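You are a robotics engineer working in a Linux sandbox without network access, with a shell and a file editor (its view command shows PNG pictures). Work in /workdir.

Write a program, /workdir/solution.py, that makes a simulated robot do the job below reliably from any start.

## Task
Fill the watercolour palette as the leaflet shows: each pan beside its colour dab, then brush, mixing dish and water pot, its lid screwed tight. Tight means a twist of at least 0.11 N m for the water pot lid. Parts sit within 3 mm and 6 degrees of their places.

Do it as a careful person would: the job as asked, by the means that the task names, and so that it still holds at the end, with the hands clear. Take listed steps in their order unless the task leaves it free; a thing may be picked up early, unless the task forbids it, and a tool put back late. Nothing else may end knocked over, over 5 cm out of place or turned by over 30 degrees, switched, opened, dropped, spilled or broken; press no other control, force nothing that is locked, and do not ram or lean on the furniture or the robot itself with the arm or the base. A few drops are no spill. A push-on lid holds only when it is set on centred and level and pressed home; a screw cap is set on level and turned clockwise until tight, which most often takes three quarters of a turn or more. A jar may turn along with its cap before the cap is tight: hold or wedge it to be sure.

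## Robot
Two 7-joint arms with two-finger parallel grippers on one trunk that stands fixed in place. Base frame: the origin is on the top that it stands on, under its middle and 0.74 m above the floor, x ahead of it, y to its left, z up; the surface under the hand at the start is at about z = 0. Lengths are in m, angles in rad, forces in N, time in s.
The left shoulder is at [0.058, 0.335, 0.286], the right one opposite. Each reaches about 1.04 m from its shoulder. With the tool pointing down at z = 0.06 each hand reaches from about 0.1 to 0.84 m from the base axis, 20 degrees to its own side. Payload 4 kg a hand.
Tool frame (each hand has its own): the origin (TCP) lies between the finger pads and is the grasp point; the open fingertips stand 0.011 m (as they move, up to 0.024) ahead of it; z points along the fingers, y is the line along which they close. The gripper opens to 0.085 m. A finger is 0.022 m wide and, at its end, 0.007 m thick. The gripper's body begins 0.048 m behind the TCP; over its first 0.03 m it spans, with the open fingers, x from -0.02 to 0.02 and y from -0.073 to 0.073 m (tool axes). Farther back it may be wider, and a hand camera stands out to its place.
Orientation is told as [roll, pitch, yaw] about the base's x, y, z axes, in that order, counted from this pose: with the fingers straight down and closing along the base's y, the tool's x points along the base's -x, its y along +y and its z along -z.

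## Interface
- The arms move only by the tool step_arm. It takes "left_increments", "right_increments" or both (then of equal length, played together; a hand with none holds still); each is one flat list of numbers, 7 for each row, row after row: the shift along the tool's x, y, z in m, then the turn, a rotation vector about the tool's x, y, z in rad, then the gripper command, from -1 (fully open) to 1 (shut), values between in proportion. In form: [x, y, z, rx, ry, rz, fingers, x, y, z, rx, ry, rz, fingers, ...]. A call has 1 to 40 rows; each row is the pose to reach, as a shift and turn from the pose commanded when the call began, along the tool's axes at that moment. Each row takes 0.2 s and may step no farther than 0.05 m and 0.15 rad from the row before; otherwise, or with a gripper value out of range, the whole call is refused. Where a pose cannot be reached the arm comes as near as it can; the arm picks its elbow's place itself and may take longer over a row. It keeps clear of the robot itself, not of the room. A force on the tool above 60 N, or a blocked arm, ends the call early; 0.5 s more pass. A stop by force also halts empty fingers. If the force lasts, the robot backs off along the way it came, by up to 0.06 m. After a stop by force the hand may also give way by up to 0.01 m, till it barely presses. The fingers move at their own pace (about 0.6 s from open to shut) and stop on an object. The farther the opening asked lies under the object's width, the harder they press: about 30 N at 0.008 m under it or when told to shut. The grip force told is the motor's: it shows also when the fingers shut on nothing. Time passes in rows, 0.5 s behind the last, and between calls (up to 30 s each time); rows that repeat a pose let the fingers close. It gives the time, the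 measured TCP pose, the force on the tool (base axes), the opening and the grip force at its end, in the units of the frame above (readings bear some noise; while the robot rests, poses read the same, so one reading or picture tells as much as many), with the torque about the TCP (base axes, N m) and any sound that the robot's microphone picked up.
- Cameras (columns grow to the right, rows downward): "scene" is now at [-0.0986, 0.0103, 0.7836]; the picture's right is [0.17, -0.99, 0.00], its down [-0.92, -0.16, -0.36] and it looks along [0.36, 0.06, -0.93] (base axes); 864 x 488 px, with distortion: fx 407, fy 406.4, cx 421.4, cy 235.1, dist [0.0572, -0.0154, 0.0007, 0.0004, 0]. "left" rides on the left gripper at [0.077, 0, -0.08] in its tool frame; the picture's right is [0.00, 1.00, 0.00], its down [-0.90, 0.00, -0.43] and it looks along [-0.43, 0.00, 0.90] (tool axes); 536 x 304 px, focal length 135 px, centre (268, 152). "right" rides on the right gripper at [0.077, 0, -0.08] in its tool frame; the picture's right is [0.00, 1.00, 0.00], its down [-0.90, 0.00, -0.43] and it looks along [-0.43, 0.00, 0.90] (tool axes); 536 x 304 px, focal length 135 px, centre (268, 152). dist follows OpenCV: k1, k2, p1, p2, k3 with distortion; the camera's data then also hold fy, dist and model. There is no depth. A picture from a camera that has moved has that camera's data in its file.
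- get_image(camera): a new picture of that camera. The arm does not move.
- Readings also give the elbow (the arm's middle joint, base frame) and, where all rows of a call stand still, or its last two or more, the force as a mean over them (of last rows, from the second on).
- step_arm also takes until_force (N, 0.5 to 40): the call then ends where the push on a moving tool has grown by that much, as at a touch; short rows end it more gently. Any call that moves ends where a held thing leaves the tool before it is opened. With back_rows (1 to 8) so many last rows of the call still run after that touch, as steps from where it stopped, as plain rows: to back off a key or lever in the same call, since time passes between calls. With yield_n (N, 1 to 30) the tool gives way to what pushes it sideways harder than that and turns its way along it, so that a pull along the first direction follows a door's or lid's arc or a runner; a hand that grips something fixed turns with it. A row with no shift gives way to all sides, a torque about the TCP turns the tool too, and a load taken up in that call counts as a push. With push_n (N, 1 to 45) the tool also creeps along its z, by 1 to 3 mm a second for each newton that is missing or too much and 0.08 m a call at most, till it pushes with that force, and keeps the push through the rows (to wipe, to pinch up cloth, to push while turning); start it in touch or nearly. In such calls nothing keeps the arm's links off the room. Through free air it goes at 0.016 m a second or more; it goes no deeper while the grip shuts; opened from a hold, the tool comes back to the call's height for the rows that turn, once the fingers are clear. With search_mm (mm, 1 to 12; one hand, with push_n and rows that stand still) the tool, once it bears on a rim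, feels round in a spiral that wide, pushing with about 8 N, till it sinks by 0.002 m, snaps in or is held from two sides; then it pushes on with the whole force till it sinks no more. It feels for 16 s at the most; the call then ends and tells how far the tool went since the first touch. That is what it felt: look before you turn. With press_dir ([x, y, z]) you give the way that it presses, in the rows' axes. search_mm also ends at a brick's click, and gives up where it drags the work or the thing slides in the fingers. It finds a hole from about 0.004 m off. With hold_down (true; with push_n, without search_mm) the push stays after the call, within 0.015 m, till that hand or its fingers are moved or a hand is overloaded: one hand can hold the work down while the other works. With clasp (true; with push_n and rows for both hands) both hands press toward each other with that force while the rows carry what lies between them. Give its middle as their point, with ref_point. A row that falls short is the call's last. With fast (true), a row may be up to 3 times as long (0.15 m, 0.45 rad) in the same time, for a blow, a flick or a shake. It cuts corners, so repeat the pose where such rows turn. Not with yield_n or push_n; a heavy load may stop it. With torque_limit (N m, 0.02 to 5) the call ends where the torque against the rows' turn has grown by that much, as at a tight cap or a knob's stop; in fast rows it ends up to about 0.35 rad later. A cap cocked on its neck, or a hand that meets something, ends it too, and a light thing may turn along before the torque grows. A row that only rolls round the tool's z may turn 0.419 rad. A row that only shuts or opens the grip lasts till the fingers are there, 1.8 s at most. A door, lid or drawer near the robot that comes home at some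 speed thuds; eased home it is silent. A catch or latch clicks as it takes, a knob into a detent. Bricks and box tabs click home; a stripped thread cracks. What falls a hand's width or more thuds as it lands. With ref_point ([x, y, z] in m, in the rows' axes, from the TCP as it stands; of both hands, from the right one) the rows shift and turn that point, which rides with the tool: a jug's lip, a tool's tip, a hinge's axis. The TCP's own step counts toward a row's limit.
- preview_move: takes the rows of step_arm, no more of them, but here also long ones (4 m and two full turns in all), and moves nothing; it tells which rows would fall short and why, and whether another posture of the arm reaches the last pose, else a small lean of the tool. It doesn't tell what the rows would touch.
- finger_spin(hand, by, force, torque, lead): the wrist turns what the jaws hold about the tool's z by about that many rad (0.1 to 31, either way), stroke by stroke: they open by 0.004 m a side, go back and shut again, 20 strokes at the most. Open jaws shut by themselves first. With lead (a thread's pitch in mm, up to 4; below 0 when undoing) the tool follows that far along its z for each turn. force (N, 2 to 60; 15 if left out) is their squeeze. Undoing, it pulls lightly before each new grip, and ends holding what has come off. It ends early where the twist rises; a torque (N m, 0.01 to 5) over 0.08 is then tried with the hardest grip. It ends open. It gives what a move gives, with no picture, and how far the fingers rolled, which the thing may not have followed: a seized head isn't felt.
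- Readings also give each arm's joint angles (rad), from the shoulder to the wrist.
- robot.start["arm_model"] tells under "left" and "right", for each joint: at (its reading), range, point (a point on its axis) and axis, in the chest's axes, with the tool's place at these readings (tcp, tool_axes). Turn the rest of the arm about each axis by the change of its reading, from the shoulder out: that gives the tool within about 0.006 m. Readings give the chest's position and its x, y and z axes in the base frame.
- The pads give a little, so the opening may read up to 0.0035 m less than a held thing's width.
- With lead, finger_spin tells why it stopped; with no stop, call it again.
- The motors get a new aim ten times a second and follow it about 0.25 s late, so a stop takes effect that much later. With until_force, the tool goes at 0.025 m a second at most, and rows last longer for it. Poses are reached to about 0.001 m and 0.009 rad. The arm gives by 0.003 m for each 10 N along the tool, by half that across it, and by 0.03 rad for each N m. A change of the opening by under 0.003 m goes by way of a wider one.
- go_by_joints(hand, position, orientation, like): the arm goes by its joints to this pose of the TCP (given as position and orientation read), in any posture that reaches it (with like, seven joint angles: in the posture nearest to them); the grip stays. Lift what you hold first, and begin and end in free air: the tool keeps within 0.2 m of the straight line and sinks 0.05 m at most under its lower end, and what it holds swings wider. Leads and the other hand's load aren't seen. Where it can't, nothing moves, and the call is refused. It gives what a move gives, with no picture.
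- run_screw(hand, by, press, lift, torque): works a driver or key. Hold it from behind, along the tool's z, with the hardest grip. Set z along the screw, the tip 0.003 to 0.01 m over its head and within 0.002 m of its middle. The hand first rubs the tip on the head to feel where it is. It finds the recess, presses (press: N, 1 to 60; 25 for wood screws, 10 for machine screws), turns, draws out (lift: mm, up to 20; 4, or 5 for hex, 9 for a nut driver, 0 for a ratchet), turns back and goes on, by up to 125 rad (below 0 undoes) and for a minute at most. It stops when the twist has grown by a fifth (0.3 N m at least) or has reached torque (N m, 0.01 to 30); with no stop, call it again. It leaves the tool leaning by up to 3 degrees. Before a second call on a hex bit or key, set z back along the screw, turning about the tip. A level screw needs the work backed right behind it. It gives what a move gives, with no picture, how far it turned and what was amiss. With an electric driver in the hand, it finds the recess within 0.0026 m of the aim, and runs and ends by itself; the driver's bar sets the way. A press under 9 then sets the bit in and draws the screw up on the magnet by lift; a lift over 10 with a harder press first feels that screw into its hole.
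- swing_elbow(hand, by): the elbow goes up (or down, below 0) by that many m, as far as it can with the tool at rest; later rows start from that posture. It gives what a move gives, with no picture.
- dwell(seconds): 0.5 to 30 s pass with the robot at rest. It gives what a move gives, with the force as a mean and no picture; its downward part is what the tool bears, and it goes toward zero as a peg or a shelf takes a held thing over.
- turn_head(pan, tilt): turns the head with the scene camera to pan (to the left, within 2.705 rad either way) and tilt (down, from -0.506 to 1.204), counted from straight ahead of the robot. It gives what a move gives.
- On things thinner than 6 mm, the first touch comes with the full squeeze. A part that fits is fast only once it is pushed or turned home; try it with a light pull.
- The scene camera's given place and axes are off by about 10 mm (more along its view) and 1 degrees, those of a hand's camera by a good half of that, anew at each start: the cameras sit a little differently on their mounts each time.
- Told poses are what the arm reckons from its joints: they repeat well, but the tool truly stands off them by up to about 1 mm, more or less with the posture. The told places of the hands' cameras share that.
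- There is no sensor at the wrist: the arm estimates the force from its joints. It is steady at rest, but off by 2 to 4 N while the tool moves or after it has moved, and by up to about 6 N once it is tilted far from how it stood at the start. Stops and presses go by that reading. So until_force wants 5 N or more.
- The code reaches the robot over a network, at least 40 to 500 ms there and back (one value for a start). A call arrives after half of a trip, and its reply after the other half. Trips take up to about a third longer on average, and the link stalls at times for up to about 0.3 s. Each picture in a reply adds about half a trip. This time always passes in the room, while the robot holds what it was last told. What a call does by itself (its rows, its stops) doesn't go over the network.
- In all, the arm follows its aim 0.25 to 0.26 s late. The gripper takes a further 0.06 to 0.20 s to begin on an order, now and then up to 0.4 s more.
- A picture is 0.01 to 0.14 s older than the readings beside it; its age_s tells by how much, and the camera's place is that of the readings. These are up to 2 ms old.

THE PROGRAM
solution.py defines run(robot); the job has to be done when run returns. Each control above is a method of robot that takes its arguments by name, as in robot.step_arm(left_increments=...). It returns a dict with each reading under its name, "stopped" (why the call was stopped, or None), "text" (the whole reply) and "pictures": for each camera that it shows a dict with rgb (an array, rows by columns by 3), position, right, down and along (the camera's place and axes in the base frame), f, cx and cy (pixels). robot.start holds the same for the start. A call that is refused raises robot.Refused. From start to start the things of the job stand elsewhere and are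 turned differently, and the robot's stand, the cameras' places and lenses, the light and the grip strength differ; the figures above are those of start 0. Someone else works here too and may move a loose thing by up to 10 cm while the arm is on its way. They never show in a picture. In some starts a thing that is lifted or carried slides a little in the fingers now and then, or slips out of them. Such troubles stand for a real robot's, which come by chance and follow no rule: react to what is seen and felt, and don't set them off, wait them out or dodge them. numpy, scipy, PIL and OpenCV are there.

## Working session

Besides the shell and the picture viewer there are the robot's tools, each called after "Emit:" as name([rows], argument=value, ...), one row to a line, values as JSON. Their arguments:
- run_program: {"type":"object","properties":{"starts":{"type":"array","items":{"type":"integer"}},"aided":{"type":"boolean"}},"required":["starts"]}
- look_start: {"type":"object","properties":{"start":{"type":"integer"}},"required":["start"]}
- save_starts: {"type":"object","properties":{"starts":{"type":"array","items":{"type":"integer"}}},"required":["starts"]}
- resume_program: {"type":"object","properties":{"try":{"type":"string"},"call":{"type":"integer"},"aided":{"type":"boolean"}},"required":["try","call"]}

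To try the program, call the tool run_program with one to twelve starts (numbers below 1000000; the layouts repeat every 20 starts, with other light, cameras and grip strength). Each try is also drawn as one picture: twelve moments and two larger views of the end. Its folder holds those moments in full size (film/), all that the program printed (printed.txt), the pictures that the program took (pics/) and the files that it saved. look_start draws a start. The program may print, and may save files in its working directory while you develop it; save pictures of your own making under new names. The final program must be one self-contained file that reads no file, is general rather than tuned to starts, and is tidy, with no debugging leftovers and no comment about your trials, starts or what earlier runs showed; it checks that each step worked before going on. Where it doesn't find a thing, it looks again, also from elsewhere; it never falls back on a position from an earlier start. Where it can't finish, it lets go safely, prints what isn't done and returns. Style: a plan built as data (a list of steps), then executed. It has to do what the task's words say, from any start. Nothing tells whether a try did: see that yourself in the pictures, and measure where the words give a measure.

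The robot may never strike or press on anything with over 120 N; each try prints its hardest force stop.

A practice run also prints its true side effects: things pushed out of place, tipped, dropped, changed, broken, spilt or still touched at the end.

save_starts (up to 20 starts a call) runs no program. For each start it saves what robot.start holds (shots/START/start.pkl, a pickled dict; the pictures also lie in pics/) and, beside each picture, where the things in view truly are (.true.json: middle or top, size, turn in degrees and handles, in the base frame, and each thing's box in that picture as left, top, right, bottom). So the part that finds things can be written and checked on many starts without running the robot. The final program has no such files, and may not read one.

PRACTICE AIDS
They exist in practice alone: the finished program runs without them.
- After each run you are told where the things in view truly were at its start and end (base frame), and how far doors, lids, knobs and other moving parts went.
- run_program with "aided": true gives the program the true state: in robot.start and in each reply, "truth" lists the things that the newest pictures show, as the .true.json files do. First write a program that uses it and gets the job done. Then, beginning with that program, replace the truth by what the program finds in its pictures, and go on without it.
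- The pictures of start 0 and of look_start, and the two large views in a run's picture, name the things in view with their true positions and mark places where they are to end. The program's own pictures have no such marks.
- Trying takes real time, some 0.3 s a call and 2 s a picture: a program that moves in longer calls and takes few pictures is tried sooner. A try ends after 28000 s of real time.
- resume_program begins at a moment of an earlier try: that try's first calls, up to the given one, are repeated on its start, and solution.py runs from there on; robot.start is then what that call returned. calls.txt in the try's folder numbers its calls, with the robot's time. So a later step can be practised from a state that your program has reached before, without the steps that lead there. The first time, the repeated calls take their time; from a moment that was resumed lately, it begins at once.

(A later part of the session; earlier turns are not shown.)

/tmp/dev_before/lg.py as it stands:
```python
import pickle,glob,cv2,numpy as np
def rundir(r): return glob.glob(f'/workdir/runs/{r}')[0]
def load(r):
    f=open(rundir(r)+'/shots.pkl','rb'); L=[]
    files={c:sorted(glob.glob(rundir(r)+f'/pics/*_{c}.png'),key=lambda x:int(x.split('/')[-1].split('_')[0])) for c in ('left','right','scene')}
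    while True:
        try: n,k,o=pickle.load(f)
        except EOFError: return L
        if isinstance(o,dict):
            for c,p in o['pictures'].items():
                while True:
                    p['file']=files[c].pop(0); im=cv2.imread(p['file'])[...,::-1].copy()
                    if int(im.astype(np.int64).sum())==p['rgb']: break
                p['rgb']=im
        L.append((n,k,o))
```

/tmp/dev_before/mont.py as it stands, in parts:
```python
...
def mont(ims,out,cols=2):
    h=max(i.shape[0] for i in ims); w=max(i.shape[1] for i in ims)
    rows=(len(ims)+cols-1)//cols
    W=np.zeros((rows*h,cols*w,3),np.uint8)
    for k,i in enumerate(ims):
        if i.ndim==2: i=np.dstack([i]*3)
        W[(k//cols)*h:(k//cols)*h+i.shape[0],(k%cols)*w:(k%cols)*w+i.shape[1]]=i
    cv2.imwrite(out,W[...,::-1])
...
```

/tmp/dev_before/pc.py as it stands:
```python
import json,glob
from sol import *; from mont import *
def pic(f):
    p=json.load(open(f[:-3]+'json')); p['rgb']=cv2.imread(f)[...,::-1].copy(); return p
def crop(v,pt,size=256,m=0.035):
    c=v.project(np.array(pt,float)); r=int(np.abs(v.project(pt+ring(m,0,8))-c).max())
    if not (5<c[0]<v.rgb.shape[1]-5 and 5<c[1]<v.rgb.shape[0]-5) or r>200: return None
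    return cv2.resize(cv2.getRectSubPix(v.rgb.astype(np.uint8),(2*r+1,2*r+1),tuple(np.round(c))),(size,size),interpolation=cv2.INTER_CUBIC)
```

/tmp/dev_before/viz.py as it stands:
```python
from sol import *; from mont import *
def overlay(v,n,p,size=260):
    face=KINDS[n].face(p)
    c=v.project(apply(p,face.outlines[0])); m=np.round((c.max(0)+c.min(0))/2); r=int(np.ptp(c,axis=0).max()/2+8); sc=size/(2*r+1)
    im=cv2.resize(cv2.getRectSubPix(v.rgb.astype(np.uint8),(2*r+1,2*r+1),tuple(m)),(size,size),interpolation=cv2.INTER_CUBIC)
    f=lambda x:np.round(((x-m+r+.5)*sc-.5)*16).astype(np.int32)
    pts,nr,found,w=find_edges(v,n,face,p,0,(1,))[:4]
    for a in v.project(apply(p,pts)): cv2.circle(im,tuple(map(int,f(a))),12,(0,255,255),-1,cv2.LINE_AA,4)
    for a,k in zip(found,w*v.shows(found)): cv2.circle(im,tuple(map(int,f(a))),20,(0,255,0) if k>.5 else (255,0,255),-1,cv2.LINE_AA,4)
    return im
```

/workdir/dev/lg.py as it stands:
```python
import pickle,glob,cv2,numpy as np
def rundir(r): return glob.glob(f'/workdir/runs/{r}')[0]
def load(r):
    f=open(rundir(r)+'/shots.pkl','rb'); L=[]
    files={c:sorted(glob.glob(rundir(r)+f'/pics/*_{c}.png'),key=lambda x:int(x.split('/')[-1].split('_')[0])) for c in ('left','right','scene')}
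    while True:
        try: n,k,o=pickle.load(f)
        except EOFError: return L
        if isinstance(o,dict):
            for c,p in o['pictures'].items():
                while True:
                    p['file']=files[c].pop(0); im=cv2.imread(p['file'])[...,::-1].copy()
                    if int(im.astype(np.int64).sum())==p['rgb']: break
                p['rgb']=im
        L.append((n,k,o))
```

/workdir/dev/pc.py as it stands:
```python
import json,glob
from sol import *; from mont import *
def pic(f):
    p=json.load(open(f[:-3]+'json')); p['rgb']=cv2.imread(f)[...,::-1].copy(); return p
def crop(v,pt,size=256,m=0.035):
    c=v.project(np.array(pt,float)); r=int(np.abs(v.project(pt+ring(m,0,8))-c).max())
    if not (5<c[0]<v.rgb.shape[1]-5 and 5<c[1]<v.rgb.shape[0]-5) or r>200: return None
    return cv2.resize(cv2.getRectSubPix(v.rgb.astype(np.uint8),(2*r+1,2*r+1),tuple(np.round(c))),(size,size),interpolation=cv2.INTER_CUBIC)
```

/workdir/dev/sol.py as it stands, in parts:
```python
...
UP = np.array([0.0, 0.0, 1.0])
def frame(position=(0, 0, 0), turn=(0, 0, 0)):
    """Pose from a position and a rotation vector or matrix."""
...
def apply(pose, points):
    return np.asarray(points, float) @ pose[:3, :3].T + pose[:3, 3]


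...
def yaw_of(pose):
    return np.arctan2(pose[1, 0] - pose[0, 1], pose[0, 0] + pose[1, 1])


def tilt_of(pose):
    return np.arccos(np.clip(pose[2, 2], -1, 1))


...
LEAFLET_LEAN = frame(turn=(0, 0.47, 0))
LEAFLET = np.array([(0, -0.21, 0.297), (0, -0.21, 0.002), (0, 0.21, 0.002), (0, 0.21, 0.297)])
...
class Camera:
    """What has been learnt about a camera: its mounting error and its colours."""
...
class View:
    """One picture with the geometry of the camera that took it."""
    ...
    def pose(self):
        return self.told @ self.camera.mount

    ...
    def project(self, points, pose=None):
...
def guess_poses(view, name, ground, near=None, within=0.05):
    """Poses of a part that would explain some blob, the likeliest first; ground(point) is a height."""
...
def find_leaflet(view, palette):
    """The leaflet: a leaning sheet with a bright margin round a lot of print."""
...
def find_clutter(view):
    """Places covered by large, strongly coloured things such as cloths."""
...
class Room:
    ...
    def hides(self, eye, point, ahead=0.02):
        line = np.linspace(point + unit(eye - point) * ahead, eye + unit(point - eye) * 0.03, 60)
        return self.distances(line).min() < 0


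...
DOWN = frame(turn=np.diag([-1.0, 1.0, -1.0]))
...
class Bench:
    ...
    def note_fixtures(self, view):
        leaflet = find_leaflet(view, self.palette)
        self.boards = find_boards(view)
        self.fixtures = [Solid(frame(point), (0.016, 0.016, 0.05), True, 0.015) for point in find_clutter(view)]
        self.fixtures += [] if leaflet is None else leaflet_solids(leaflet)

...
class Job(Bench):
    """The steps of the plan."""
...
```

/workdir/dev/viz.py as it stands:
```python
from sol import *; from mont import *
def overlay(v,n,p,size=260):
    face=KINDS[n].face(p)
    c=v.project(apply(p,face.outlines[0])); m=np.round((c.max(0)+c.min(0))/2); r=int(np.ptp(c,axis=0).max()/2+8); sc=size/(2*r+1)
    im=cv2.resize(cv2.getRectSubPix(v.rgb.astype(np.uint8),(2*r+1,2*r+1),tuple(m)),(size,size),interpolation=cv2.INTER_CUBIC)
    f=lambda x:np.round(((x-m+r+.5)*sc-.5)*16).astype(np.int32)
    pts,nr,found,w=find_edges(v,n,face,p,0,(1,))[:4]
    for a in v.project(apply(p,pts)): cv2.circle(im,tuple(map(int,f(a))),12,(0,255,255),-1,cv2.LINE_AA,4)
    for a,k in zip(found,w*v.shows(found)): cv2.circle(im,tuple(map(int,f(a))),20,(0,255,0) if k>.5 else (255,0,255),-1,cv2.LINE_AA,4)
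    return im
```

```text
truly, at the start (base frame, m): paint pan middle [0.463, 0.214, 0.012], turned -104.0 degrees; paint pan middle [0.209, 0.127, 0.01], turned 134.0 degrees; paint pan middle [0.241, -0.223, 0.012], turned 1.0 degrees; paint pan middle [0.311, 0.207, 0.012], turned 50.0 degrees; paint pan middle [0.104, 0.218, 0.006], turned 165.0 degrees; paint pan middle [0.312, -0.405, 0.012], turned 19.0 degrees; paint pan middle [0.377, 0.112, 0.012], turned 77.0 degrees; paint pan middle [0.456, 0.154, 0.012], turned -101.0 degrees; paint pan middle [0.266, 0.247, 0.012], turned 112.0 degrees; paint pan middle [0.184, -0.241, 0.006], turned 45.0 degrees; paint pan middle [0.351, 0.314, 0.012], turned 63.0 degrees; paint pan middle [0.46, 0.302, 0.012], turned -1.0 degrees; pocket brush middle [0.439, -0.322, 0.018], turned -90.0 degrees; square water pot middle [0.359, -0.237, 0.024], turned -90.0 degrees; mixing dish middle [0.359, -0.384, 0.014], turned -90.0 degrees; water pot lid middle [0.36, -0.293, 0.012], turned -93.0 degrees
truly, at the end (base frame, m): paint pan middle [0.341, 0.045, 0.024], turned -90.0 degrees; paint pan middle [0.341, 0.021, 0.024], turned 90.0 degrees; paint pan middle [0.341, -0.001, 0.024], turned 90.0 degrees; paint pan middle [0.341, -0.025, 0.024], turned 90.0 degrees; paint pan middle [0.341, -0.048, 0.024], turned 90.0 degrees; paint pan middle [0.341, -0.072, 0.024], turned 90.0 degrees; paint pan middle [0.279, 0.044, 0.024], turned 90.0 degrees; paint pan middle [0.279, 0.022, 0.024], turned 90.0 degrees; paint pan middle [0.278, -0.002, 0.024], turned 90.0 degrees; paint pan middle [0.279, -0.025, 0.024], turned 90.0 degrees; paint pan middle [0.279, -0.048, 0.024], turned -90.0 degrees; paint pan middle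 [0.279, -0.072, 0.024], turned -90.0 degrees; pocket brush middle [0.31, -0.024, 0.03], turned -90.0 degrees; square water pot middle [0.342, -0.127, 0.036], turned -91.0 degrees; mixing dish middle [0.278, -0.128, 0.026], turned -37.0 degrees; water pot lid middle [0.342, -0.127, 0.053], turned 115.0 degrees
           
                                                                                                                                
                                                                                                                                
                                                                                                                                
                                                                                                                                
                                                                                                                                
                                                                                                                                
                                                                                                                                
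                                                                                                                                
                                                                                                                                
                                                                                                                                
                                                                                                                                
                                                                                                                                
                                                                                                                                
                                                                                                                                
                                                                                                                                
                                                                                                                                
                                                                                                                                
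                                                                                                                                
                                                                                                                                
calls 404 sim 828.6 real 1564 cpu 75

start 28: the program ran to its end; ended at 456 s after 174 calls; force stops 0; side effects: none; picture: runs/011_start28/film.png
truly, at the start (base frame, m): paint pan middle [0.441, 0.32, 0.012], turned -23.0 degrees; paint pan middle [0.221, 0.284, 0.012], turned -132.0 degrees; paint pan middle [0.304, -0.164, 0.012], turned 115.0 degrees; paint pan middle [0.33, 0.325, 0.012], turned -81.0 degrees; paint pan middle [0.262, 0.383, 0.012], turned 52.0 degrees; paint pan middle [0.119, -0.195, 0.006], turned -85.0 degrees; paint pan middle [0.376, 0.288, 0.012], turned 81.0 degrees; paint pan middle [0.431, 0.139, 0.006], turned 172.0 degrees; paint pan middle [0.252, 0.325, 0.012], turned -81.0 degrees; paint pan middle [0.2, -0.195, 0.006], turned -142.0 degrees; paint pan middle [0.323, 0.408, 0.012], turned -2.0 degrees; paint pan middle [0.519, 0.368, 0.006], turned -15.0 degrees; pocket brush middle [0.426, -0.266, 0.018], turned -95.0 degrees; square water pot middle [0.385, -0.171, 0.024], turned 39.0 degrees; mixing dish middle [0.357, -0.307, 0.014], turned 87.0 degrees; water pot lid middle [0.348, -0.245, 0.012], turned -95.0 degrees
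truly, at the end (base frame, m): paint pan middle [0.441, 0.32, 0.012], turned -23.0 degrees; paint pan middle [0.341, 0.122, 0.024], turned 90.0 degrees; paint pan middle [0.304, -0.164, 0.012], turned 115.0 degrees; paint pan middle [0.33, 0.325, 0.012], turned -81.0 degrees; paint pan middle [0.262, 0.383, 0.012], turned 52.0 degrees; paint pan middle [0.119, -0.195, 0.006], turned -85.0 degrees; paint pan middle [0.376, 0.288, 0.012], turned 81.0 degrees; paint pan middle [0.431, 0.139, 0.006], turned 172.0 degrees; paint pan middle [0.252, 0.325, 0.012], turned -81.0 degrees; paint pan middle [0.2, -0.195, 0.006], turned -142.0 degrees; paint pan middle [0.323, 0.408, 0.012], turned -2.0 degrees; paint pan middle [0.519, 0.368, 0.006], turned -15.0 degrees; pocket brush middle [0.426, -0.266, 0.018], turned -95.0 degrees; square water pot middle [0.385, -0.171, 0.024], turned 39.0 degrees; mixing dish middle [0.357, -0.307, 0.014], turned 87.0 degrees; water pot lid middle [0.348, -0.245, 0.012], turned -95.0 degrees
           
                                                                                                                                
                                                                                                                                
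                                                                                                                                
                                                                                                                                
                                                                                                                                
                                                                                                                                
                                                                                                                                
                                                                                                                                
                                                                                                                                
                                                                                                                                
                                                                                                                                
                                                                                                                                
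                                                                                                                                
                                                                                                                                
                                                                                                                                
                                                                                                                                
                                                                                                                                
                                                                                                                                
                                                                                                                                
calls 173 sim 455.9 real 1090 cpu 49

start 29: the program ran to its end; ended at 503 s after 267 calls; force stops 0; side effects: none; picture: runs/011_start29/film.png
truly, at the start (base frame, m): paint pan middle [0.408, 0.425, 0.012], turned -93.0 degrees; paint pan middle [0.195, 0.303, 0.006], turned 1.0 degrees; paint pan middle [0.225, -0.083, 0.012], turned -149.0 degrees; paint pan middle [0.277, 0.419, 0.012], turned -165.0 degrees; paint pan middle [0.088, -0.146, 0.006], turned 179.0 degrees; paint pan middle [0.269, 0.341, 0.012], turned 172.0 degrees; paint pan middle [0.442, 0.379, 0.012], turned 139.0 degrees; paint pan middle [0.163, 0.503, 0.006], turned -171.0 degrees; paint pan middle [0.22, -0.176, 0.012], turned 67.0 degrees; paint pan middle [0.31, 0.485, 0.012], turned -101.0 degrees; paint pan middle [0.386, 0.478, 0.012], turned 120.0 degrees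; pocket brush middle [0.415, -0.154, 0.018], turned -84.0 degrees; square water pot middle [0.314, -0.061, 0.024], turned 133.0 degrees; mixing dish middle [0.366, -0.237, 0.014], turned -156.0 degrees; water pot lid middle [0.374, -0.139, 0.012], turned -2.0 degrees; palette leaflet middle [0.592, 0.044, 0.133], turned -88.0 degrees
truly, at the end (base frame, m): paint pan middle [0.341, 0.244, 0.024], turned -90.0 degrees; paint pan middle [0.341, 0.221, 0.024], turned -90.0 degrees; paint pan middle [0.341, 0.199, 0.024], turned -90.0 degrees; paint pan middle [0.341, 0.175, 0.024], turned 90.0 degrees; paint pan middle [0.341, 0.151, 0.024], turned 90.0 degrees; paint pan middle [0.341, 0.129, 0.024], turned -90.0 degrees; paint pan middle [0.279, 0.245, 0.024], turned 90.0 degrees; paint pan middle [0.279, 0.222, 0.024], turned 91.0 degrees; paint pan middle [0.163, 0.503, 0.006], turned -171.0 degrees; paint pan middle [0.22, -0.176, 0.012], turned 67.0 degrees; paint pan middle [0.31, 0.485, 0.012], turned -101.0 degrees; paint pan middle [0.386, 0.478, 0.012], turned 120.0 degrees; pocket brush middle [0.415, -0.154, 0.018], turned -84.0 degrees; square water pot middle [0.314, -0.061, 0.024], turned 133.0 degrees; mixing dish middle [0.366, -0.237, 0.014], turned -156.0 degrees; water pot lid middle [0.374, -0.139, 0.012], turned -2.0 degrees
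           
                                                                                                                                
                                                                                                                                
                                                                                                                                
                                                                                                                                
                                                                                                                                
                                                                                                                                
                                                                                                                                
                                                                                                                                
                                                                                                                                
                                                                                                                                
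                                                                                                                                
                                                                                                                                
                                                                                                                                
                                                                                                                                
                                                                                                                                
                                                                                                                                
                                                                                                                                
                                                                                                                                
                                                                                                                                
calls 267 sim 503.1 real 1149 cpu 78

start 30: the program ran to its end; ended at 1006 s after 548 calls; force stops 0; side effects: none; picture: runs/011_start30/film.png
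truly, at the start (base frame, m): paint pan middle [0.402, 0.285, 0.012], turned 176.0 degrees; paint pan middle [0.127, 0.238, 0.006], turned 94.0 degrees; paint pan middle [0.149, -0.095, 0.006], turned -11.0 degrees; paint pan middle [0.327, 0.295, 0.012], turned 90.0 degrees; paint pan middle [0.275, 0.465, 0.006], turned 72.0 degrees; paint pan middle [0.152, -0.349, 0.006], turned 141.0 degrees; paint pan middle [0.292, 0.227, 0.012], turned 108.0 degrees; paint pan middle [0.368, 0.234, 0.012], turned -160.0 degrees; paint pan middle [0.212, 0.305, 0.012], turned -75.0 degrees; paint pan middle [0.242, -0.181, 0.012], turned -179.0 degrees; paint pan middle [0.355, 0.386, 0.012], turned -81.0 degrees; paint pan middle [0.463, 0.406, 0.006], turned -167.0 degrees; pocket brush middle [0.413, -0.235, 0.018], turned -90.0 degrees; square water pot middle [0.333, -0.15, 0.024], turned -90.0 degrees; mixing dish middle [0.264, -0.305, 0.014], turned 41.0 degrees; water pot lid middle [0.339, -0.207, 0.012], turned 171.0 degrees
truly, at the end (base frame, m): paint pan middle [0.341, 0.145, 0.024], turned -90.0 degrees; paint pan middle [0.341, 0.122, 0.024], turned 90.0 degrees; paint pan middle [0.341, 0.098, 0.024], turned 90.0 degrees; paint pan middle [0.341, 0.075, 0.024], turned -90.0 degrees; paint pan middle [0.341, 0.051, 0.024], turned -90.0 degrees; paint pan middle [0.341, 0.029, 0.024], turned 90.0 degrees; paint pan middle [0.279, 0.145, 0.024], turned 90.0 degrees; paint pan middle [0.279, 0.121, 0.024], turned -90.0 degrees; paint pan middle [0.279, 0.098, 0.024], turned -91.0 degrees; paint pan middle [0.278, 0.075, 0.024], turned -90.0 degrees; paint pan middle [0.279, 0.051, 0.024], turned -90.0 degrees; paint pan middle [0.279, 0.028, 0.024],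 turned 90.0 degrees; pocket brush middle [0.31, 0.077, 0.03], turned -90.0 degrees; square water pot middle [0.342, -0.027, 0.036], turned -89.0 degrees; mixing dish middle [0.277, -0.027, 0.026], turned 86.0 degrees; water pot lid middle [0.342, -0.027, 0.053], turned 21.0 degrees
         
                                                                                                                                
                                                                                                                                
                                                                                                                                
                                                                                                                                
                                                                                                                                
                                                                                                                                
                                                                                                                                
                                                                                                                                
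                                                                                                                                
                                                                                                                                
                                                                                                                                
                                                                                                                                
                                                                                                                                
                                                                                                                                
                                                                                                                                
                                                                                                                                
                                                                                                                                
                                                                                                                                
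                                                                                                                                
calls 547 sim 1005.6 real 2005 cpu 103

start 32: the program ran to its end; ended at 1144 s after 594 calls; force stops 0; side effects: none; picture: runs/011_start32/film.png
truly, at the start (base frame, m): paint pan middle [0.348, 0.192, 0.012], turned 82.0 degrees; paint pan middle [0.08, 0.178, 0.006], turned 74.0 degrees; paint pan middle [0.162, -0.259, 0.01], turned 48.0 degrees; paint pan middle [0.298, 0.219, 0.012], turned 95.0 degrees; paint pan middle [0.199, 0.332, 0.012], turned 78.0 degrees; paint pan middle [0.228, -0.426, 0.012], turned -166.0 degrees; paint pan middle [0.264, 0.177, 0.012], turned 126.0 degrees; paint pan middle [0.372, 0.133, 0.012], turned 70.0 degrees; paint pan middle [0.099, 0.248, 0.006], turned -79.0 degrees; paint pan middle [0.222, -0.369, 0.012], turned 120.0 degrees; paint pan middle [0.303, 0.269, 0.012], turned 65.0 degrees; paint pan middle [0.463, 0.222, 0.006], turned -106.0 degrees; pocket brush middle [0.369, -0.357, 0.018], turned -94.0 degrees; square water pot middle [0.296, -0.267, 0.024], turned -94.0 degrees; mixing dish middle [0.285, -0.413, 0.014], turned -94.0 degrees; water pot lid middle [0.291, -0.339, 0.012], turned -94.0 degrees
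truly, at the end (base frame, m): paint pan middle [0.292, 0.045, 0.024], turned 89.0 degrees; paint pan middle [0.292, 0.021, 0.024], turned 89.0 degrees; paint pan middle [0.291, -0.003, 0.024], turned 89.0 degrees; paint pan middle [0.291, -0.026, 0.024], turned 89.0 degrees; paint pan middle [0.29, -0.049, 0.024], turned 89.0 degrees; paint pan middle [0.29, -0.071, 0.024], turned -91.0 degrees; paint pan middle [0.23, 0.045, 0.024], turned 89.0 degrees; paint pan middle [0.229, 0.022, 0.024], turned 89.0 degrees; paint pan middle [0.229, -0.001, 0.024], turned -91.0 degrees; paint pan middle [0.229, -0.025, 0.024], turned -91.0 degrees; paint pan middle [0.228, -0.047, 0.024], turned -91.0 degrees; paint pan middle [0.228, -0.071, 0.024], turned -91.0 degrees; pocket brush middle [0.26, -0.021, 0.03], turned -91.0 degrees; square water pot middle [0.291, -0.127, 0.036], turned -89.0 degrees; mixing dish middle [0.227, -0.127, 0.026], turned -26.0 degrees; water pot lid middle [0.291, -0.127, 0.053], turned 124.0 degrees
          
                                                                                                                                
                                                                                                                                
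                                                                                                                                
                                                                                                                                
                                                                                                                                
                                                                                                                                
                                                                                                                                
                                                                                                                                
                                                                                                                                
                                                                                                                                
                                                                                                                                
                                                                                                                                
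                                                                                                                                
                                                                                                                                
                                                                                                                                
                                                                                                                                
                                                                                                                                
                                                                                                                                
                                                                                                                                
calls 594 sim 1143.4 real 2156 cpu 96

start 33: the program ran to its end; ended at 1134 s after 630 calls; force stops 0; side effects: none; picture: runs/011_start33/film.png
truly, at the start (base frame, m): paint pan middle [0.332, 0.2, 0.012], turned -138.0 degrees; paint pan middle [0.154, 0.116, 0.011], turned 85.0 degrees; paint pan middle [0.178, -0.268, 0.012], turned 148.0 degrees; paint pan middle [0.28, 0.225, 0.012], turned -81.0 degrees; paint pan middle [0.172, 0.266, 0.012], turned -126.0 degrees; paint pan middle [0.261, -0.494, 0.006], turned -131.0 degrees; paint pan middle [0.28, 0.153, 0.012], turned -99.0 degrees; paint pan middle [0.411, 0.141, 0.01], turned 64.0 degrees; paint pan middle [0.146, 0.212, 0.006], turned -15.0 degrees; paint pan middle [0.233, -0.319, 0.012], turned -119.0 degrees; paint pan middle [0.307, 0.271, 0.012], turned 20.0 degrees;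 paint pan middle [0.529, 0.255, 0.006], turned 131.0 degrees; pocket brush middle [0.363, -0.335, 0.018], turned -90.0 degrees; square water pot middle [0.283, -0.25, 0.024], turned -90.0 degrees; mixing dish middle [0.258, -0.412, 0.014], turned 126.0 degrees; water pot lid middle [0.283, -0.322, 0.012], turned -90.0 degrees
truly, at the end (base frame, m): paint pan middle [0.294, 0.044, 0.024], turned -92.0 degrees; paint pan middle [0.293, 0.021, 0.024], turned 88.0 degrees; paint pan middle [0.293, -0.002, 0.024], turned -92.0 degrees; paint pan middle [0.292, -0.025, 0.024], turned -92.0 degrees; paint pan middle [0.291, -0.048, 0.024], turned -92.0 degrees; paint pan middle [0.291, -0.072, 0.024], turned 88.0 degrees; paint pan middle [0.232, 0.046, 0.024], turned -92.0 degrees; paint pan middle [0.231, 0.023, 0.024], turned -92.0 degrees; paint pan middle [0.23, 0.0, 0.024], turned 88.0 degrees; paint pan middle [0.23, -0.024, 0.024], turned -92.0 degrees; paint pan middle [0.229, -0.047, 0.024], turned -92.0 degrees; paint pan middle [0.229, -0.07, 0.024], turned 88.0 degrees; pocket brush middle [0.26, 0.188, 0.01], turned -90.0 degrees; square water pot middle [0.29, -0.127, 0.036], turned -91.0 degrees; mixing dish middle [0.227, -0.126, 0.026], turned -159.0 degrees; water pot lid middle [0.29, -0.127, 0.053], turned 140.0 degrees
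         
                                                                                                                                
                                                                                                                                
                                                                                                                                
                                                                                                                                
                                                                                                                                
                                                                                                                                
                                                                                                                                
                                                                                                                                
                                                                                                                                
                                                                                                                                
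                                                                                                                                
                                                                                                                                
                                                                                                                                
                                                                                                                                
                                                                                                                                
                                                                                                                                
                                                                                                                                
                                                                                                                                
                                                                                                                                
calls 630 sim 1134.0 real 2307 cpu 204

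start 34: the program ran to its end; ended at 398 s after 229 calls; force stops 0; side effects: none; picture: runs/011_start34/film.png
truly, at the start (base frame, m): paint pan middle [0.507, 0.322, 0.006], turned -105.0 degrees; paint pan middle [0.245, 0.238, 0.012], turned -167.0 degrees; paint pan middle [0.196, -0.123, 0.006], turned -3.0 degrees; paint pan middle [0.356, 0.328, 0.012], turned -167.0 degrees; paint pan middle [0.268, 0.43, 0.012], turned 108.0 degrees; paint pan middle [0.349, -0.406, 0.006], turned 156.0 degrees; paint pan middle [0.356, 0.255, 0.012], turned 64.0 degrees; paint pan middle [0.433, 0.222, 0.012], turned -119.0 degrees; paint pan middle [0.195, 0.287, 0.01], turned 170.0 degrees; paint pan middle [0.17, -0.281, 0.006], turned -68.0 degrees; paint pan middle [0.345, 0.383, 0.012], turned -1.0 degrees; paint pan middle [0.385, 0.386, 0.012], turned -68.0 degrees; pocket brush middle [0.462, -0.219, 0.018], turned -86.0 degrees; square water pot middle [0.41, -0.118, 0.024], turned -52.0 degrees; mixing dish middle [0.387, -0.287, 0.014], turned -86.0 degrees; water pot lid middle [0.409, -0.198, 0.012], turned -114.0 degrees
truly, at the end (base frame, m): paint pan middle [0.341, 0.145, 0.024], turned -90.0 degrees; paint pan middle [0.341, 0.121, 0.024], turned -90.0 degrees; paint pan middle [0.341, 0.099, 0.024], turned -90.0 degrees; paint pan middle [0.341, 0.075, 0.024], turned 90.0 degrees; paint pan middle [0.341, 0.052, 0.024], turned 90.0 degrees; paint pan middle [0.341, 0.028, 0.024], turned -90.0 degrees; paint pan middle [0.279, 0.145, 0.024], turned -90.0 degrees; paint pan middle [0.279, 0.121, 0.024], turned -90.0 degrees; paint pan middle [0.195, 0.287, 0.01], turned 170.0 degrees; paint pan middle [0.17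, -0.281, 0.006], turned -68.0 degrees; paint pan middle [0.345, 0.383, 0.012], turned -1.0 degrees; paint pan middle [0.385, 0.386, 0.012], turned -68.0 degrees; pocket brush middle [0.462, -0.219, 0.018], turned -86.0 degrees; square water pot middle [0.41, -0.118, 0.024], turned -52.0 degrees; mixing dish middle [0.387, -0.287, 0.014], turned -86.0 degrees; water pot lid middle [0.409, -0.198, 0.012], turned -114.0 degrees
           
                                                                                                                                
                                                                                                                                
                                                                                                                                
                                                                                                                                
                                                                                                                                
                                                                                                                                
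                                                                                                                                
                                                                                                                                
                                                                                                                                
                                                                                                                                
                                                                                                                                
                                                                                                                                
                                                                                                                                
                                                                                                                                
                                                                                                                                
                                                                                                                                
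                                                                                                                                
                                                                                                                                
                                                                                                                                
calls 229 sim 397.8 real 1059 cpu 53
```

```bash
cd /workdir/dev
cat > odd.sh <<'E'
#!/bin/sh
for d in /workdir/runs/$1_*; do echo "== $(basename $d)"; grep -E "^[a-zA-Z]|STOP|NONE|REFUSED|POSTURE|lower False|spin|File|Error" $d/printed.txt | sed 's/; the commanded pose is now the measured one//; s/it is not where it was thought to be/gone/' | cut -c1-${2:-130} | uniq -c | sed 's/^ *1 //' | head -${3:-14}; done
E
chmod +x odd.sh; ./odd.sh 011
```

```text
== 011_start22
  [119 228s] measure purple NONE at [280.6 387.5  12.1] y144 t0.1| err [28.6 -9.5  0.1] y-3 true t0
put purple: gone
put pot: there is no room to grip it
  [428 734s] STOP the twist at the wrist rose to the torque asked for []
  [428 734s] spin 9.372 [0.3431, -0.028, 0.0725]
  [437 745s] measure lid NONE at [341.7 -27.8  53. ] y-0 t0.0| err [-0.3 -0.8  0. ] y28 true t0
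The palette is filled and the lid is tight.
calls 447 sim 764.7 real 1521 cpu 87
== 011_start23
  [304 550s] lower False [-0.   1.3 33.2] palette [322.1  45.6   0. ] y-10 t0.0
  [410 769s] STOP the twist at the wrist rose to the torque asked for []
  [410 769s] spin 9.268 [0.3418, -0.0778, 0.0725]
  [419 781s] measure yellow NONE at [341.7  93.9  24. ] y-0 t0.0| err [-0.3 -1.1  0. ] y-0 true t0
inspect yellow orange red pink purple blue teal green ochre brown grey black brush dish lid: the fingers met something on the way 
  [434 810s] measure yellow NONE at [341.6  93.8  24. ] y-0 t0.0| err [-0.4 -1.2  0. ] y-0 true t0
  [484 896s] lower False [ 0.1  2.7 28.2] palette [310.6  36.1   0. ] y-0 t0.0
The palette is filled and the lid is tight.
calls 530 sim 975.1 real 1893 cpu 88
== 011_start24
  [117 220s] measure purple NONE at [510.6  17.7  15. ] y0 t89.7| err [219.6 -80.3  -9. ] y0 true t0
put purple: gone
  [270 488s] load ochre NONE
  [376 657s] measure black NONE at [228.2  28.6  24. ] y-0 t0.0| err [-0.8  0.6  0. ] y-0 true t0
  [394 689s] load brush NONE
      6 put brush: there is no room to grip it
Not done: put brush; put dish; put pot; put lid; inspect yellow orange red pink purple blue teal green ochre brown grey black brus
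calls 434 sim 822.1 real 1796 cpu 173
== 011_start25
  [109 204s] lower False [ 0.6  2.3 28. ] palette [310.3 186.5   0. ] y0 t0.0
  [184 334s] measure dish NONE at [315.  327.9  13.5] y120 t0.0| err [ 25.  620.9   5.5] y-37 true t0
  [373 643s] measure yellow NONE at [341.8 244.5  24. ] y-0 t0.0| err [-0.2  0.5  0. ] y-0 true t0
  [373 643s] measure orange NONE at [341.8 221.3  24. ] y-0 t0.0| err [0.8 0.3 0. ] y-0 true t0
put brush: the fingers met something on the way down
put pot: there is no room to grip it
  [457 783s] load pot NONE
  [492 878s] STOP the twist at the wrist rose to the torque asked for []
  [492 878s] spin 9.529 [0.3421, 0.0726, 0.0717]
  [501 891s] measure black NONE at [279.2 128.5  24. ] y-0 t0.0| err [ 0.2 -0.5  0. ] y-0 true t0
  [501 891s] measure dish NONE at [279.1  72.5  25.5] y-0 t0.0| err [ 0.1 -0.5 -0.5] y-2 true t0
The palette is filled and the lid is tight.
calls 511 sim 910.5 real 1838 cpu 103
== 011_start26
  [275 572s] measure ochre NONE at [140.7 224.4   6.9] y30 t0.0| err [-0.3 -0.6  0.9] y-0 true t0
put ochre: gone
  [280 581s] measure ochre NONE at [140.4 224.3   5.7] y29 t0.9| err [-0.6 -0.7 -0.3] y-1 true t0
put ochre: gone
put ochre: there is no room to grip it
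  [326 674s] measure ochre NONE at [183.9  59.4   2.1] y171 t180.0| err [-1.1 -0.6 -3.9] y-9 true t0
put ochre: gone
  [445 902s] measure brush NONE at [ 419.8 -126.    10.6] y2 t0.0| err [ 3.8 -1.  -7.4] y1 true t9
put brush: gone
  [520 1062s] load brush NONE
  [534 1086s] load brush NONE
put brush: the fingers did not close on it
      4 put brush: there is no room to grip it
Not done: put brush; put dish; put pot; put lid; inspect yellow orange red pink purple blue teal green ochre brown grey black brus
== 011_start27
  [89 199s] measure grey NONE at [333.4 -62.2  24. ] y180 t0.0| err [ -7.6 -61.2  -0. ] y0 true t0
  [289 577s] measure purple NONE at [341.6 -48.7  24. ] y0 t0.0| err [ 0.6 -0.7  0. ] y0 true t0
  [289 577s] measure blue NONE at [341.6 -71.9  24. ] y0 t0.0| err [0.6 0.1 0. ] y0 true t0
  [354 696s] load pot NONE
  [389 800s] STOP the twist at the wrist rose to the torque asked for []
  [389 800s] spin 9.442 [0.3425, -0.1268, 0.072]
The palette is filled and the lid is tight.
calls 404 sim 828.6 real 1564 cpu 75
== 011_start28
  [89 221s] measure yellow NONE at [-114.8 -541.5    5.9] y101 t178.7| err [-233.8 -346.5   -0.1] y6 true t0
put yellow: gone
  [103 258s] measure yellow NONE at [529.2 -80.5   9.8] y88 t90.6| err [225.2  83.5  -2.2] y-27 true t0
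put yellow: gone
  [109 275s] measure yellow NONE at [435.1 337.    6.4] y81 t0.6| err [-5.9 17.  -5.6] y14 true t0
put yellow: gone
  [132 339s] measure yellow NONE at [253.9 -63.9  33.3] y-85 t90.7| err [-50.1 100.1  21.3] y-20 true t0
put yellow: gone
  [166 431s] measure yellow NONE at [ 329.6 -109.4   33.2] y176 t90.2| err [25.6 54.6 21.2] y-29 true t0
put yellow: gone
put yellow: the hand fell short
  [172 455s] POSTURE right [2.66, -0.15, -2.395, 1.861, -0.108, 1.175, 1.787]
  [173 456s] POSTURE right [2.662, -0.148, -2.393, 1.862, -0.108, 1.175, 1.787]
   REFUSED go_by_joints it found no way there; nothing moved
== 011_start29
  [102 205s] measure red NONE at [533.3 -38.   15.1] y-177 t89.9| err [308.3  45.    3.1] y-28 true t0
put red: gone
  [252 470s] measure ochre NONE at [ 531.9 -125.8    6. ] y164 t0.3| err [311.9  50.2  -6. ] y7 true t0
put ochre: gone
  [257 479s] measure ochre NONE at [ 318.  -318.7    9.1] y-2 t19.5| err [  98.  -142.7   -2.9] y21 true t0
put ochre: gone
      4 put ochre: the hand fell short
Not done: put ochre; put grey; put brown; put black; inspect yellow orange red pink purple blue teal green ochre brown grey black;
calls 267 sim 503.1 real 1149 cpu 78
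== 011_start30
  [65 143s] measure grey NONE at [339.6 101.2  24. ] y0 t0.0| err [ -1.4 -20.8  -0. ] y0 true t0
  [150 283s] lower False [ 0.3 -3.7 30.9] palette [310.3  86.6   0. ] y0 t0.0
  [172 316s] measure grey NONE at [282.3  31.   24. ] y180 t0.0| err [-58.7 -20.   -0. ] y0 true t0
  [301 543s] measure grey NONE at [285.8  79.   24. ] y0 t0.0| err [  6.8 -20.   -0. ] y1 true t0
put grey: the hand fell short
      3 put brown: the hand fell short
  [378 669s] POSTURE left [1.866, 1.007, 1.758, 2.382, 2.1, -1.286, -3.067]
  [379 670s] POSTURE left [1.855, 1.086, 1.822, 2.381, 2.086, -1.384, -3.063]
  [381 672s] POSTURE left [1.854, 1.084, 1.822, 2.381, 2.086, -1.384, -3.063]
inspect yellow orange red pink purple blue teal green ochre brown grey black: the hand fell short
  [382 673s] POSTURE left [1.845, 1.075, 1.826, 2.388, 2.093, -1.375, -3.047]
  [384 675s] POSTURE left [1.857, 1.079, 1.824, 2.384, 2.08, -1.377, -3.06]
inspect yellow orange red pink purple blue teal green ochre brown grey black: the hand fell short
  [385 677s] POSTURE left [1.841, 1.07, 1.82, 2.389, 2.093, -1.374, -3.042]
== 011_start32
  [41 113s] measure orange NONE at [ 81.2 177.4   6. ] y-17 t0.1| err [46.2 45.4 -0. ] y-2 true t0
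put orange: gone
  [46 121s] measure orange NONE at [ 80.4 177.4   6. ] y164 t0.4| err [45.4 45.4  0. ] y-1 true t0
put orange: gone
  [310 610s] load brown NONE
  [324 634s] load brown NONE
  [401 760s] lower False [-0.5  3.6 27.6] palette [259.7 -13.3   0. ] y-0 t0.0
  [416 791s] load brush NONE
  [430 819s] STOP stopped in row 7 (right hand): the held thing left the tool []
put brush: stopped in row 7 (right hand): the held thing left the tool
  [436 827s] measure brush NONE at [261.6  78.9   4.5] y0 t0.0| err [ 12.6 -86.1  -5.5] y38 true t113
put brush: gone
  [470 878s] lower False [ 0.   2.8 27.9] palette [259.8 -13.2   0. ] y-0 t0.0
  [579 1112s] STOP the twist at the wrist rose to the torque asked for []
== 011_start33
  [55 117s] measure grey NONE at [288.4 -40.7  24. ] y180 t0.0| err [ -2.6 -62.7  -0. ] y0 true t0
  [133 243s] measure grey NONE at [286.4 -23.   24. ] y6 t0.0| err [ -4.6 -21.   -0. ] y6 true t0
  [137 250s] measure black NONE at [305.2 272.   12. ] y108 t0.0| err [-1.8  1.   0. ] y-2 true t0
put blue: the fingers met something on the way down
  [178 320s] measure grey NONE at [238.1 -76.4  24. ] y0 t0.0| err [-52.9  -4.4  -0. ] y0 true t0
put black: gone
  [333 580s] measure blue NONE at [291.2 -71.9  24. ] y-0 t0.0| err [0.2 0.1 0. ] y-0 true t0
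  [387 655s] lower False [ 0.4 -2.8 28.9] palette [260.2 -13.8   0. ] y-0 t0.0
  [401 677s] load brush NONE
put pot: there is no room to grip it
  [494 863s] STOP the twist at the wrist rose to the torque asked for []
  [494 863s] spin 9.46 [0.2906, -0.1266, 0.0735]
  [503 874s] measure lid NONE at [ 288.9 -127.5   53. ] y-2 t0.0| err [-1.1 -0.5  0. ] y39 true t0
  [535 912s] lower False [-0.2  2.6 28.3] palette [260.4 -12.1   0. ] y-2 t0.0
== 011_start34
      6 put ochre: there is no room to grip it
Not done: put ochre; put grey; put brown; put black; inspect yellow orange red pink purple blue teal green ochre brown grey black;
calls 229 sim 397.8 real 1059 cpu 53
```

```bash
cd /workdir/dev && cat > rs.py <<'E'
from lg import *
from pc import *
from viz import overlay
np.set_printoptions(precision=1,suppress=True,linewidth=200)
KEY={'brush':'pocket brush','pot':'square water pot','dish':'mixing dish','lid':'water pot lid'}
class Run:
    def __init__(s,r):
        s.name=r; s.C=[]; s.R=[]
        for n,k,o in load(r):
            if n[0]=='#': s.R.append(dict(k,what=n[1:],at=len(s.C)-1))
            elif isinstance(o,dict): s.C.append((n,k,o))
        s.cam={}
        for k in s.R:
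            c=s.C[k['calls'][0]][1]['camera']; s.cam.setdefault(c,Camera(**k['cam']))
        s.shots=[i for i,c in enumerate(s.C) if c[0]=='get_image']
    def view(s,i):
        n,k,o=s.C[i]; c=k['camera']; cam=s.cam.get(c,Camera())
        if c=='scene': return View(o['pictures'][c],cam)
        return View(o['pictures'][c],cam,s.tool(i,c),o[c+'_finger_gap'])
    def tool(s,i,c):
        o=s.C[i][2]; return frame(o[c+'_position'],Rotation.from_euler('xyz',o[c+'_orientation']).as_matrix())@DOWN
    def truth(s,i):
        t=s.C[i][2].get('truth') or []; return t['things'] if isinstance(t,dict) else t
    def near(s,i,name,p):
        c=[t for t in s.truth(i) if t['name']==KEY.get(name,'paint pan')]
        return min(c,key=lambda t:np.linalg.norm(t['centre']-p[:3,3])) if c else None
    def rec(s,at,what=None,name=None): return [k for k in s.R if k['at']==at and what in (None,k['what']) and name in (None,k['name'])][0]
    def bench(s,k):
        class R: start=s.C[k['at']][2]; Refused=KeyError
        j=Job(R); j.palette=k['palette']; j.boards=k['boards']; j.head=s.cam['scene']
        j.note_fixtures(s.view([r for r in s.R if r['what']=='stock'][0]['calls'][0]))
        for a in j.arms: a.camera=s.cam.get(a.name,a.camera)
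        c=s.C[k['calls'][0]][1]['camera']; j.arm=j.arms[c=='right']
        return j
    def moves(s,a,b):
        for i in range(a,b+1):
            n,k,o=s.C[i]; h=k.get('hand') or k.get('camera') or ('left' if 'left_increments' in k else 'right')
            if h=='scene' or n=='get_image': continue
            print(i,h,np.array(o[h+'_position'])*1000,np.degrees(o[h+'_orientation']).round(),np.round(o[h+'_joint angles'],1),'g%.1f'%(o[h+'_finger_gap']*1000),np.round(o[h+'_force']),(o['stopped'] or '')[:40],*[v for q,v in o.items() if 'out of reach' in q])
def fmt(p): return '%s y%.0f t%.1f'%(p[:3,3]*1000,np.degrees(yaw_of(p)),np.degrees(tilt_of(p)))
E
sed -n 5p ../runs/011_start28/printed.txt; python3 - <<'E'
from rs import *
r=Run('011_start28'); k=[k for k in r.R if k['what']=='stock'][0]; v=r.view(k['calls'][0]); j=r.bench(k)
room=j.room()
for g in guess_poses(v,'yellow',j.ground)[:4]: print(fmt(g.pose),g.cost,room.hides(v.pose[:3,3],g.pose[:3,3]+UP*.005,.03))
print([ (fmt(s.pose)) for s in j.fixtures[-3:]],len(j.fixtures), [ (t['name'],t['centre'],t['yaw']) for t in r.truth(k['at']) if 'pan' not in t['name']])
im=v.rgb.astype(np.uint8).copy(); l=find_leaflet(v,j.palette)
cv2.polylines(im,[v.project(apply(l@LEAFLET_LEAN,LEAFLET)).astype(np.int32)],True,(255,0,255))
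for p in find_clutter(v): cv2.circle(im,tuple(map(int,v.project(p))),2,(0,255,0),-1)
mont([im],'/tmp/a.png',1)
r.moves(166,173)
E
```

```text
  [36 84s] stock 5.5 dish(359,-306)1.6 purple(260,381)1.7 teal(374,287)1.8 green(430,139)1.9 black(514,366)2.0 brown(203,-196)2.3 lid(351,-246)2.4 blue(122,-197)2.7 grey(317,404)2.7 red(307,-164)2.8 orange(220,283)3.1 pink(323,321)3.4 pot(387,-170)3.5 ochre(432,316)3.8 brush(434,-270)5.4 MISSING yellowTraceback (most recent call last):
  File "<stdin>", line 2, in <module>
  File "/workdir/dev/rs.py", line 30, in bench
    j=Job(R); j.palette=k['palette']; j.boards=k['boards']; j.head=s.cam['scene']
  File "/workdir/dev/sol.py", line 1513, in __init__
    super().__init__(robot)
    ~~~~~~~~~~~~~~~~^^^^^^^
  File "/workdir/dev/sol.py", line 1207, in __init__
    self.arms = [Arm(robot, "left", 1), Arm(robot, "right", -1)]
                 ~~~^^^^^^^^^^^^^^^^^^
  File "/workdir/dev/sol.py", line 905, in __init__
    self.read(robot.start)
    ~~~~~~~~~^^^^^^^^^^^^^
  File "/workdir/dev/sol.py", line 909, in read
    turn = Rotation.from_euler("xyz", reply[self.name + "_orientation"]).as_matrix()
                                      ~~~~~^^^^^^^^^^^^^^^^^^^^^^^^^^^^
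KeyError: 'left_orientation'
```

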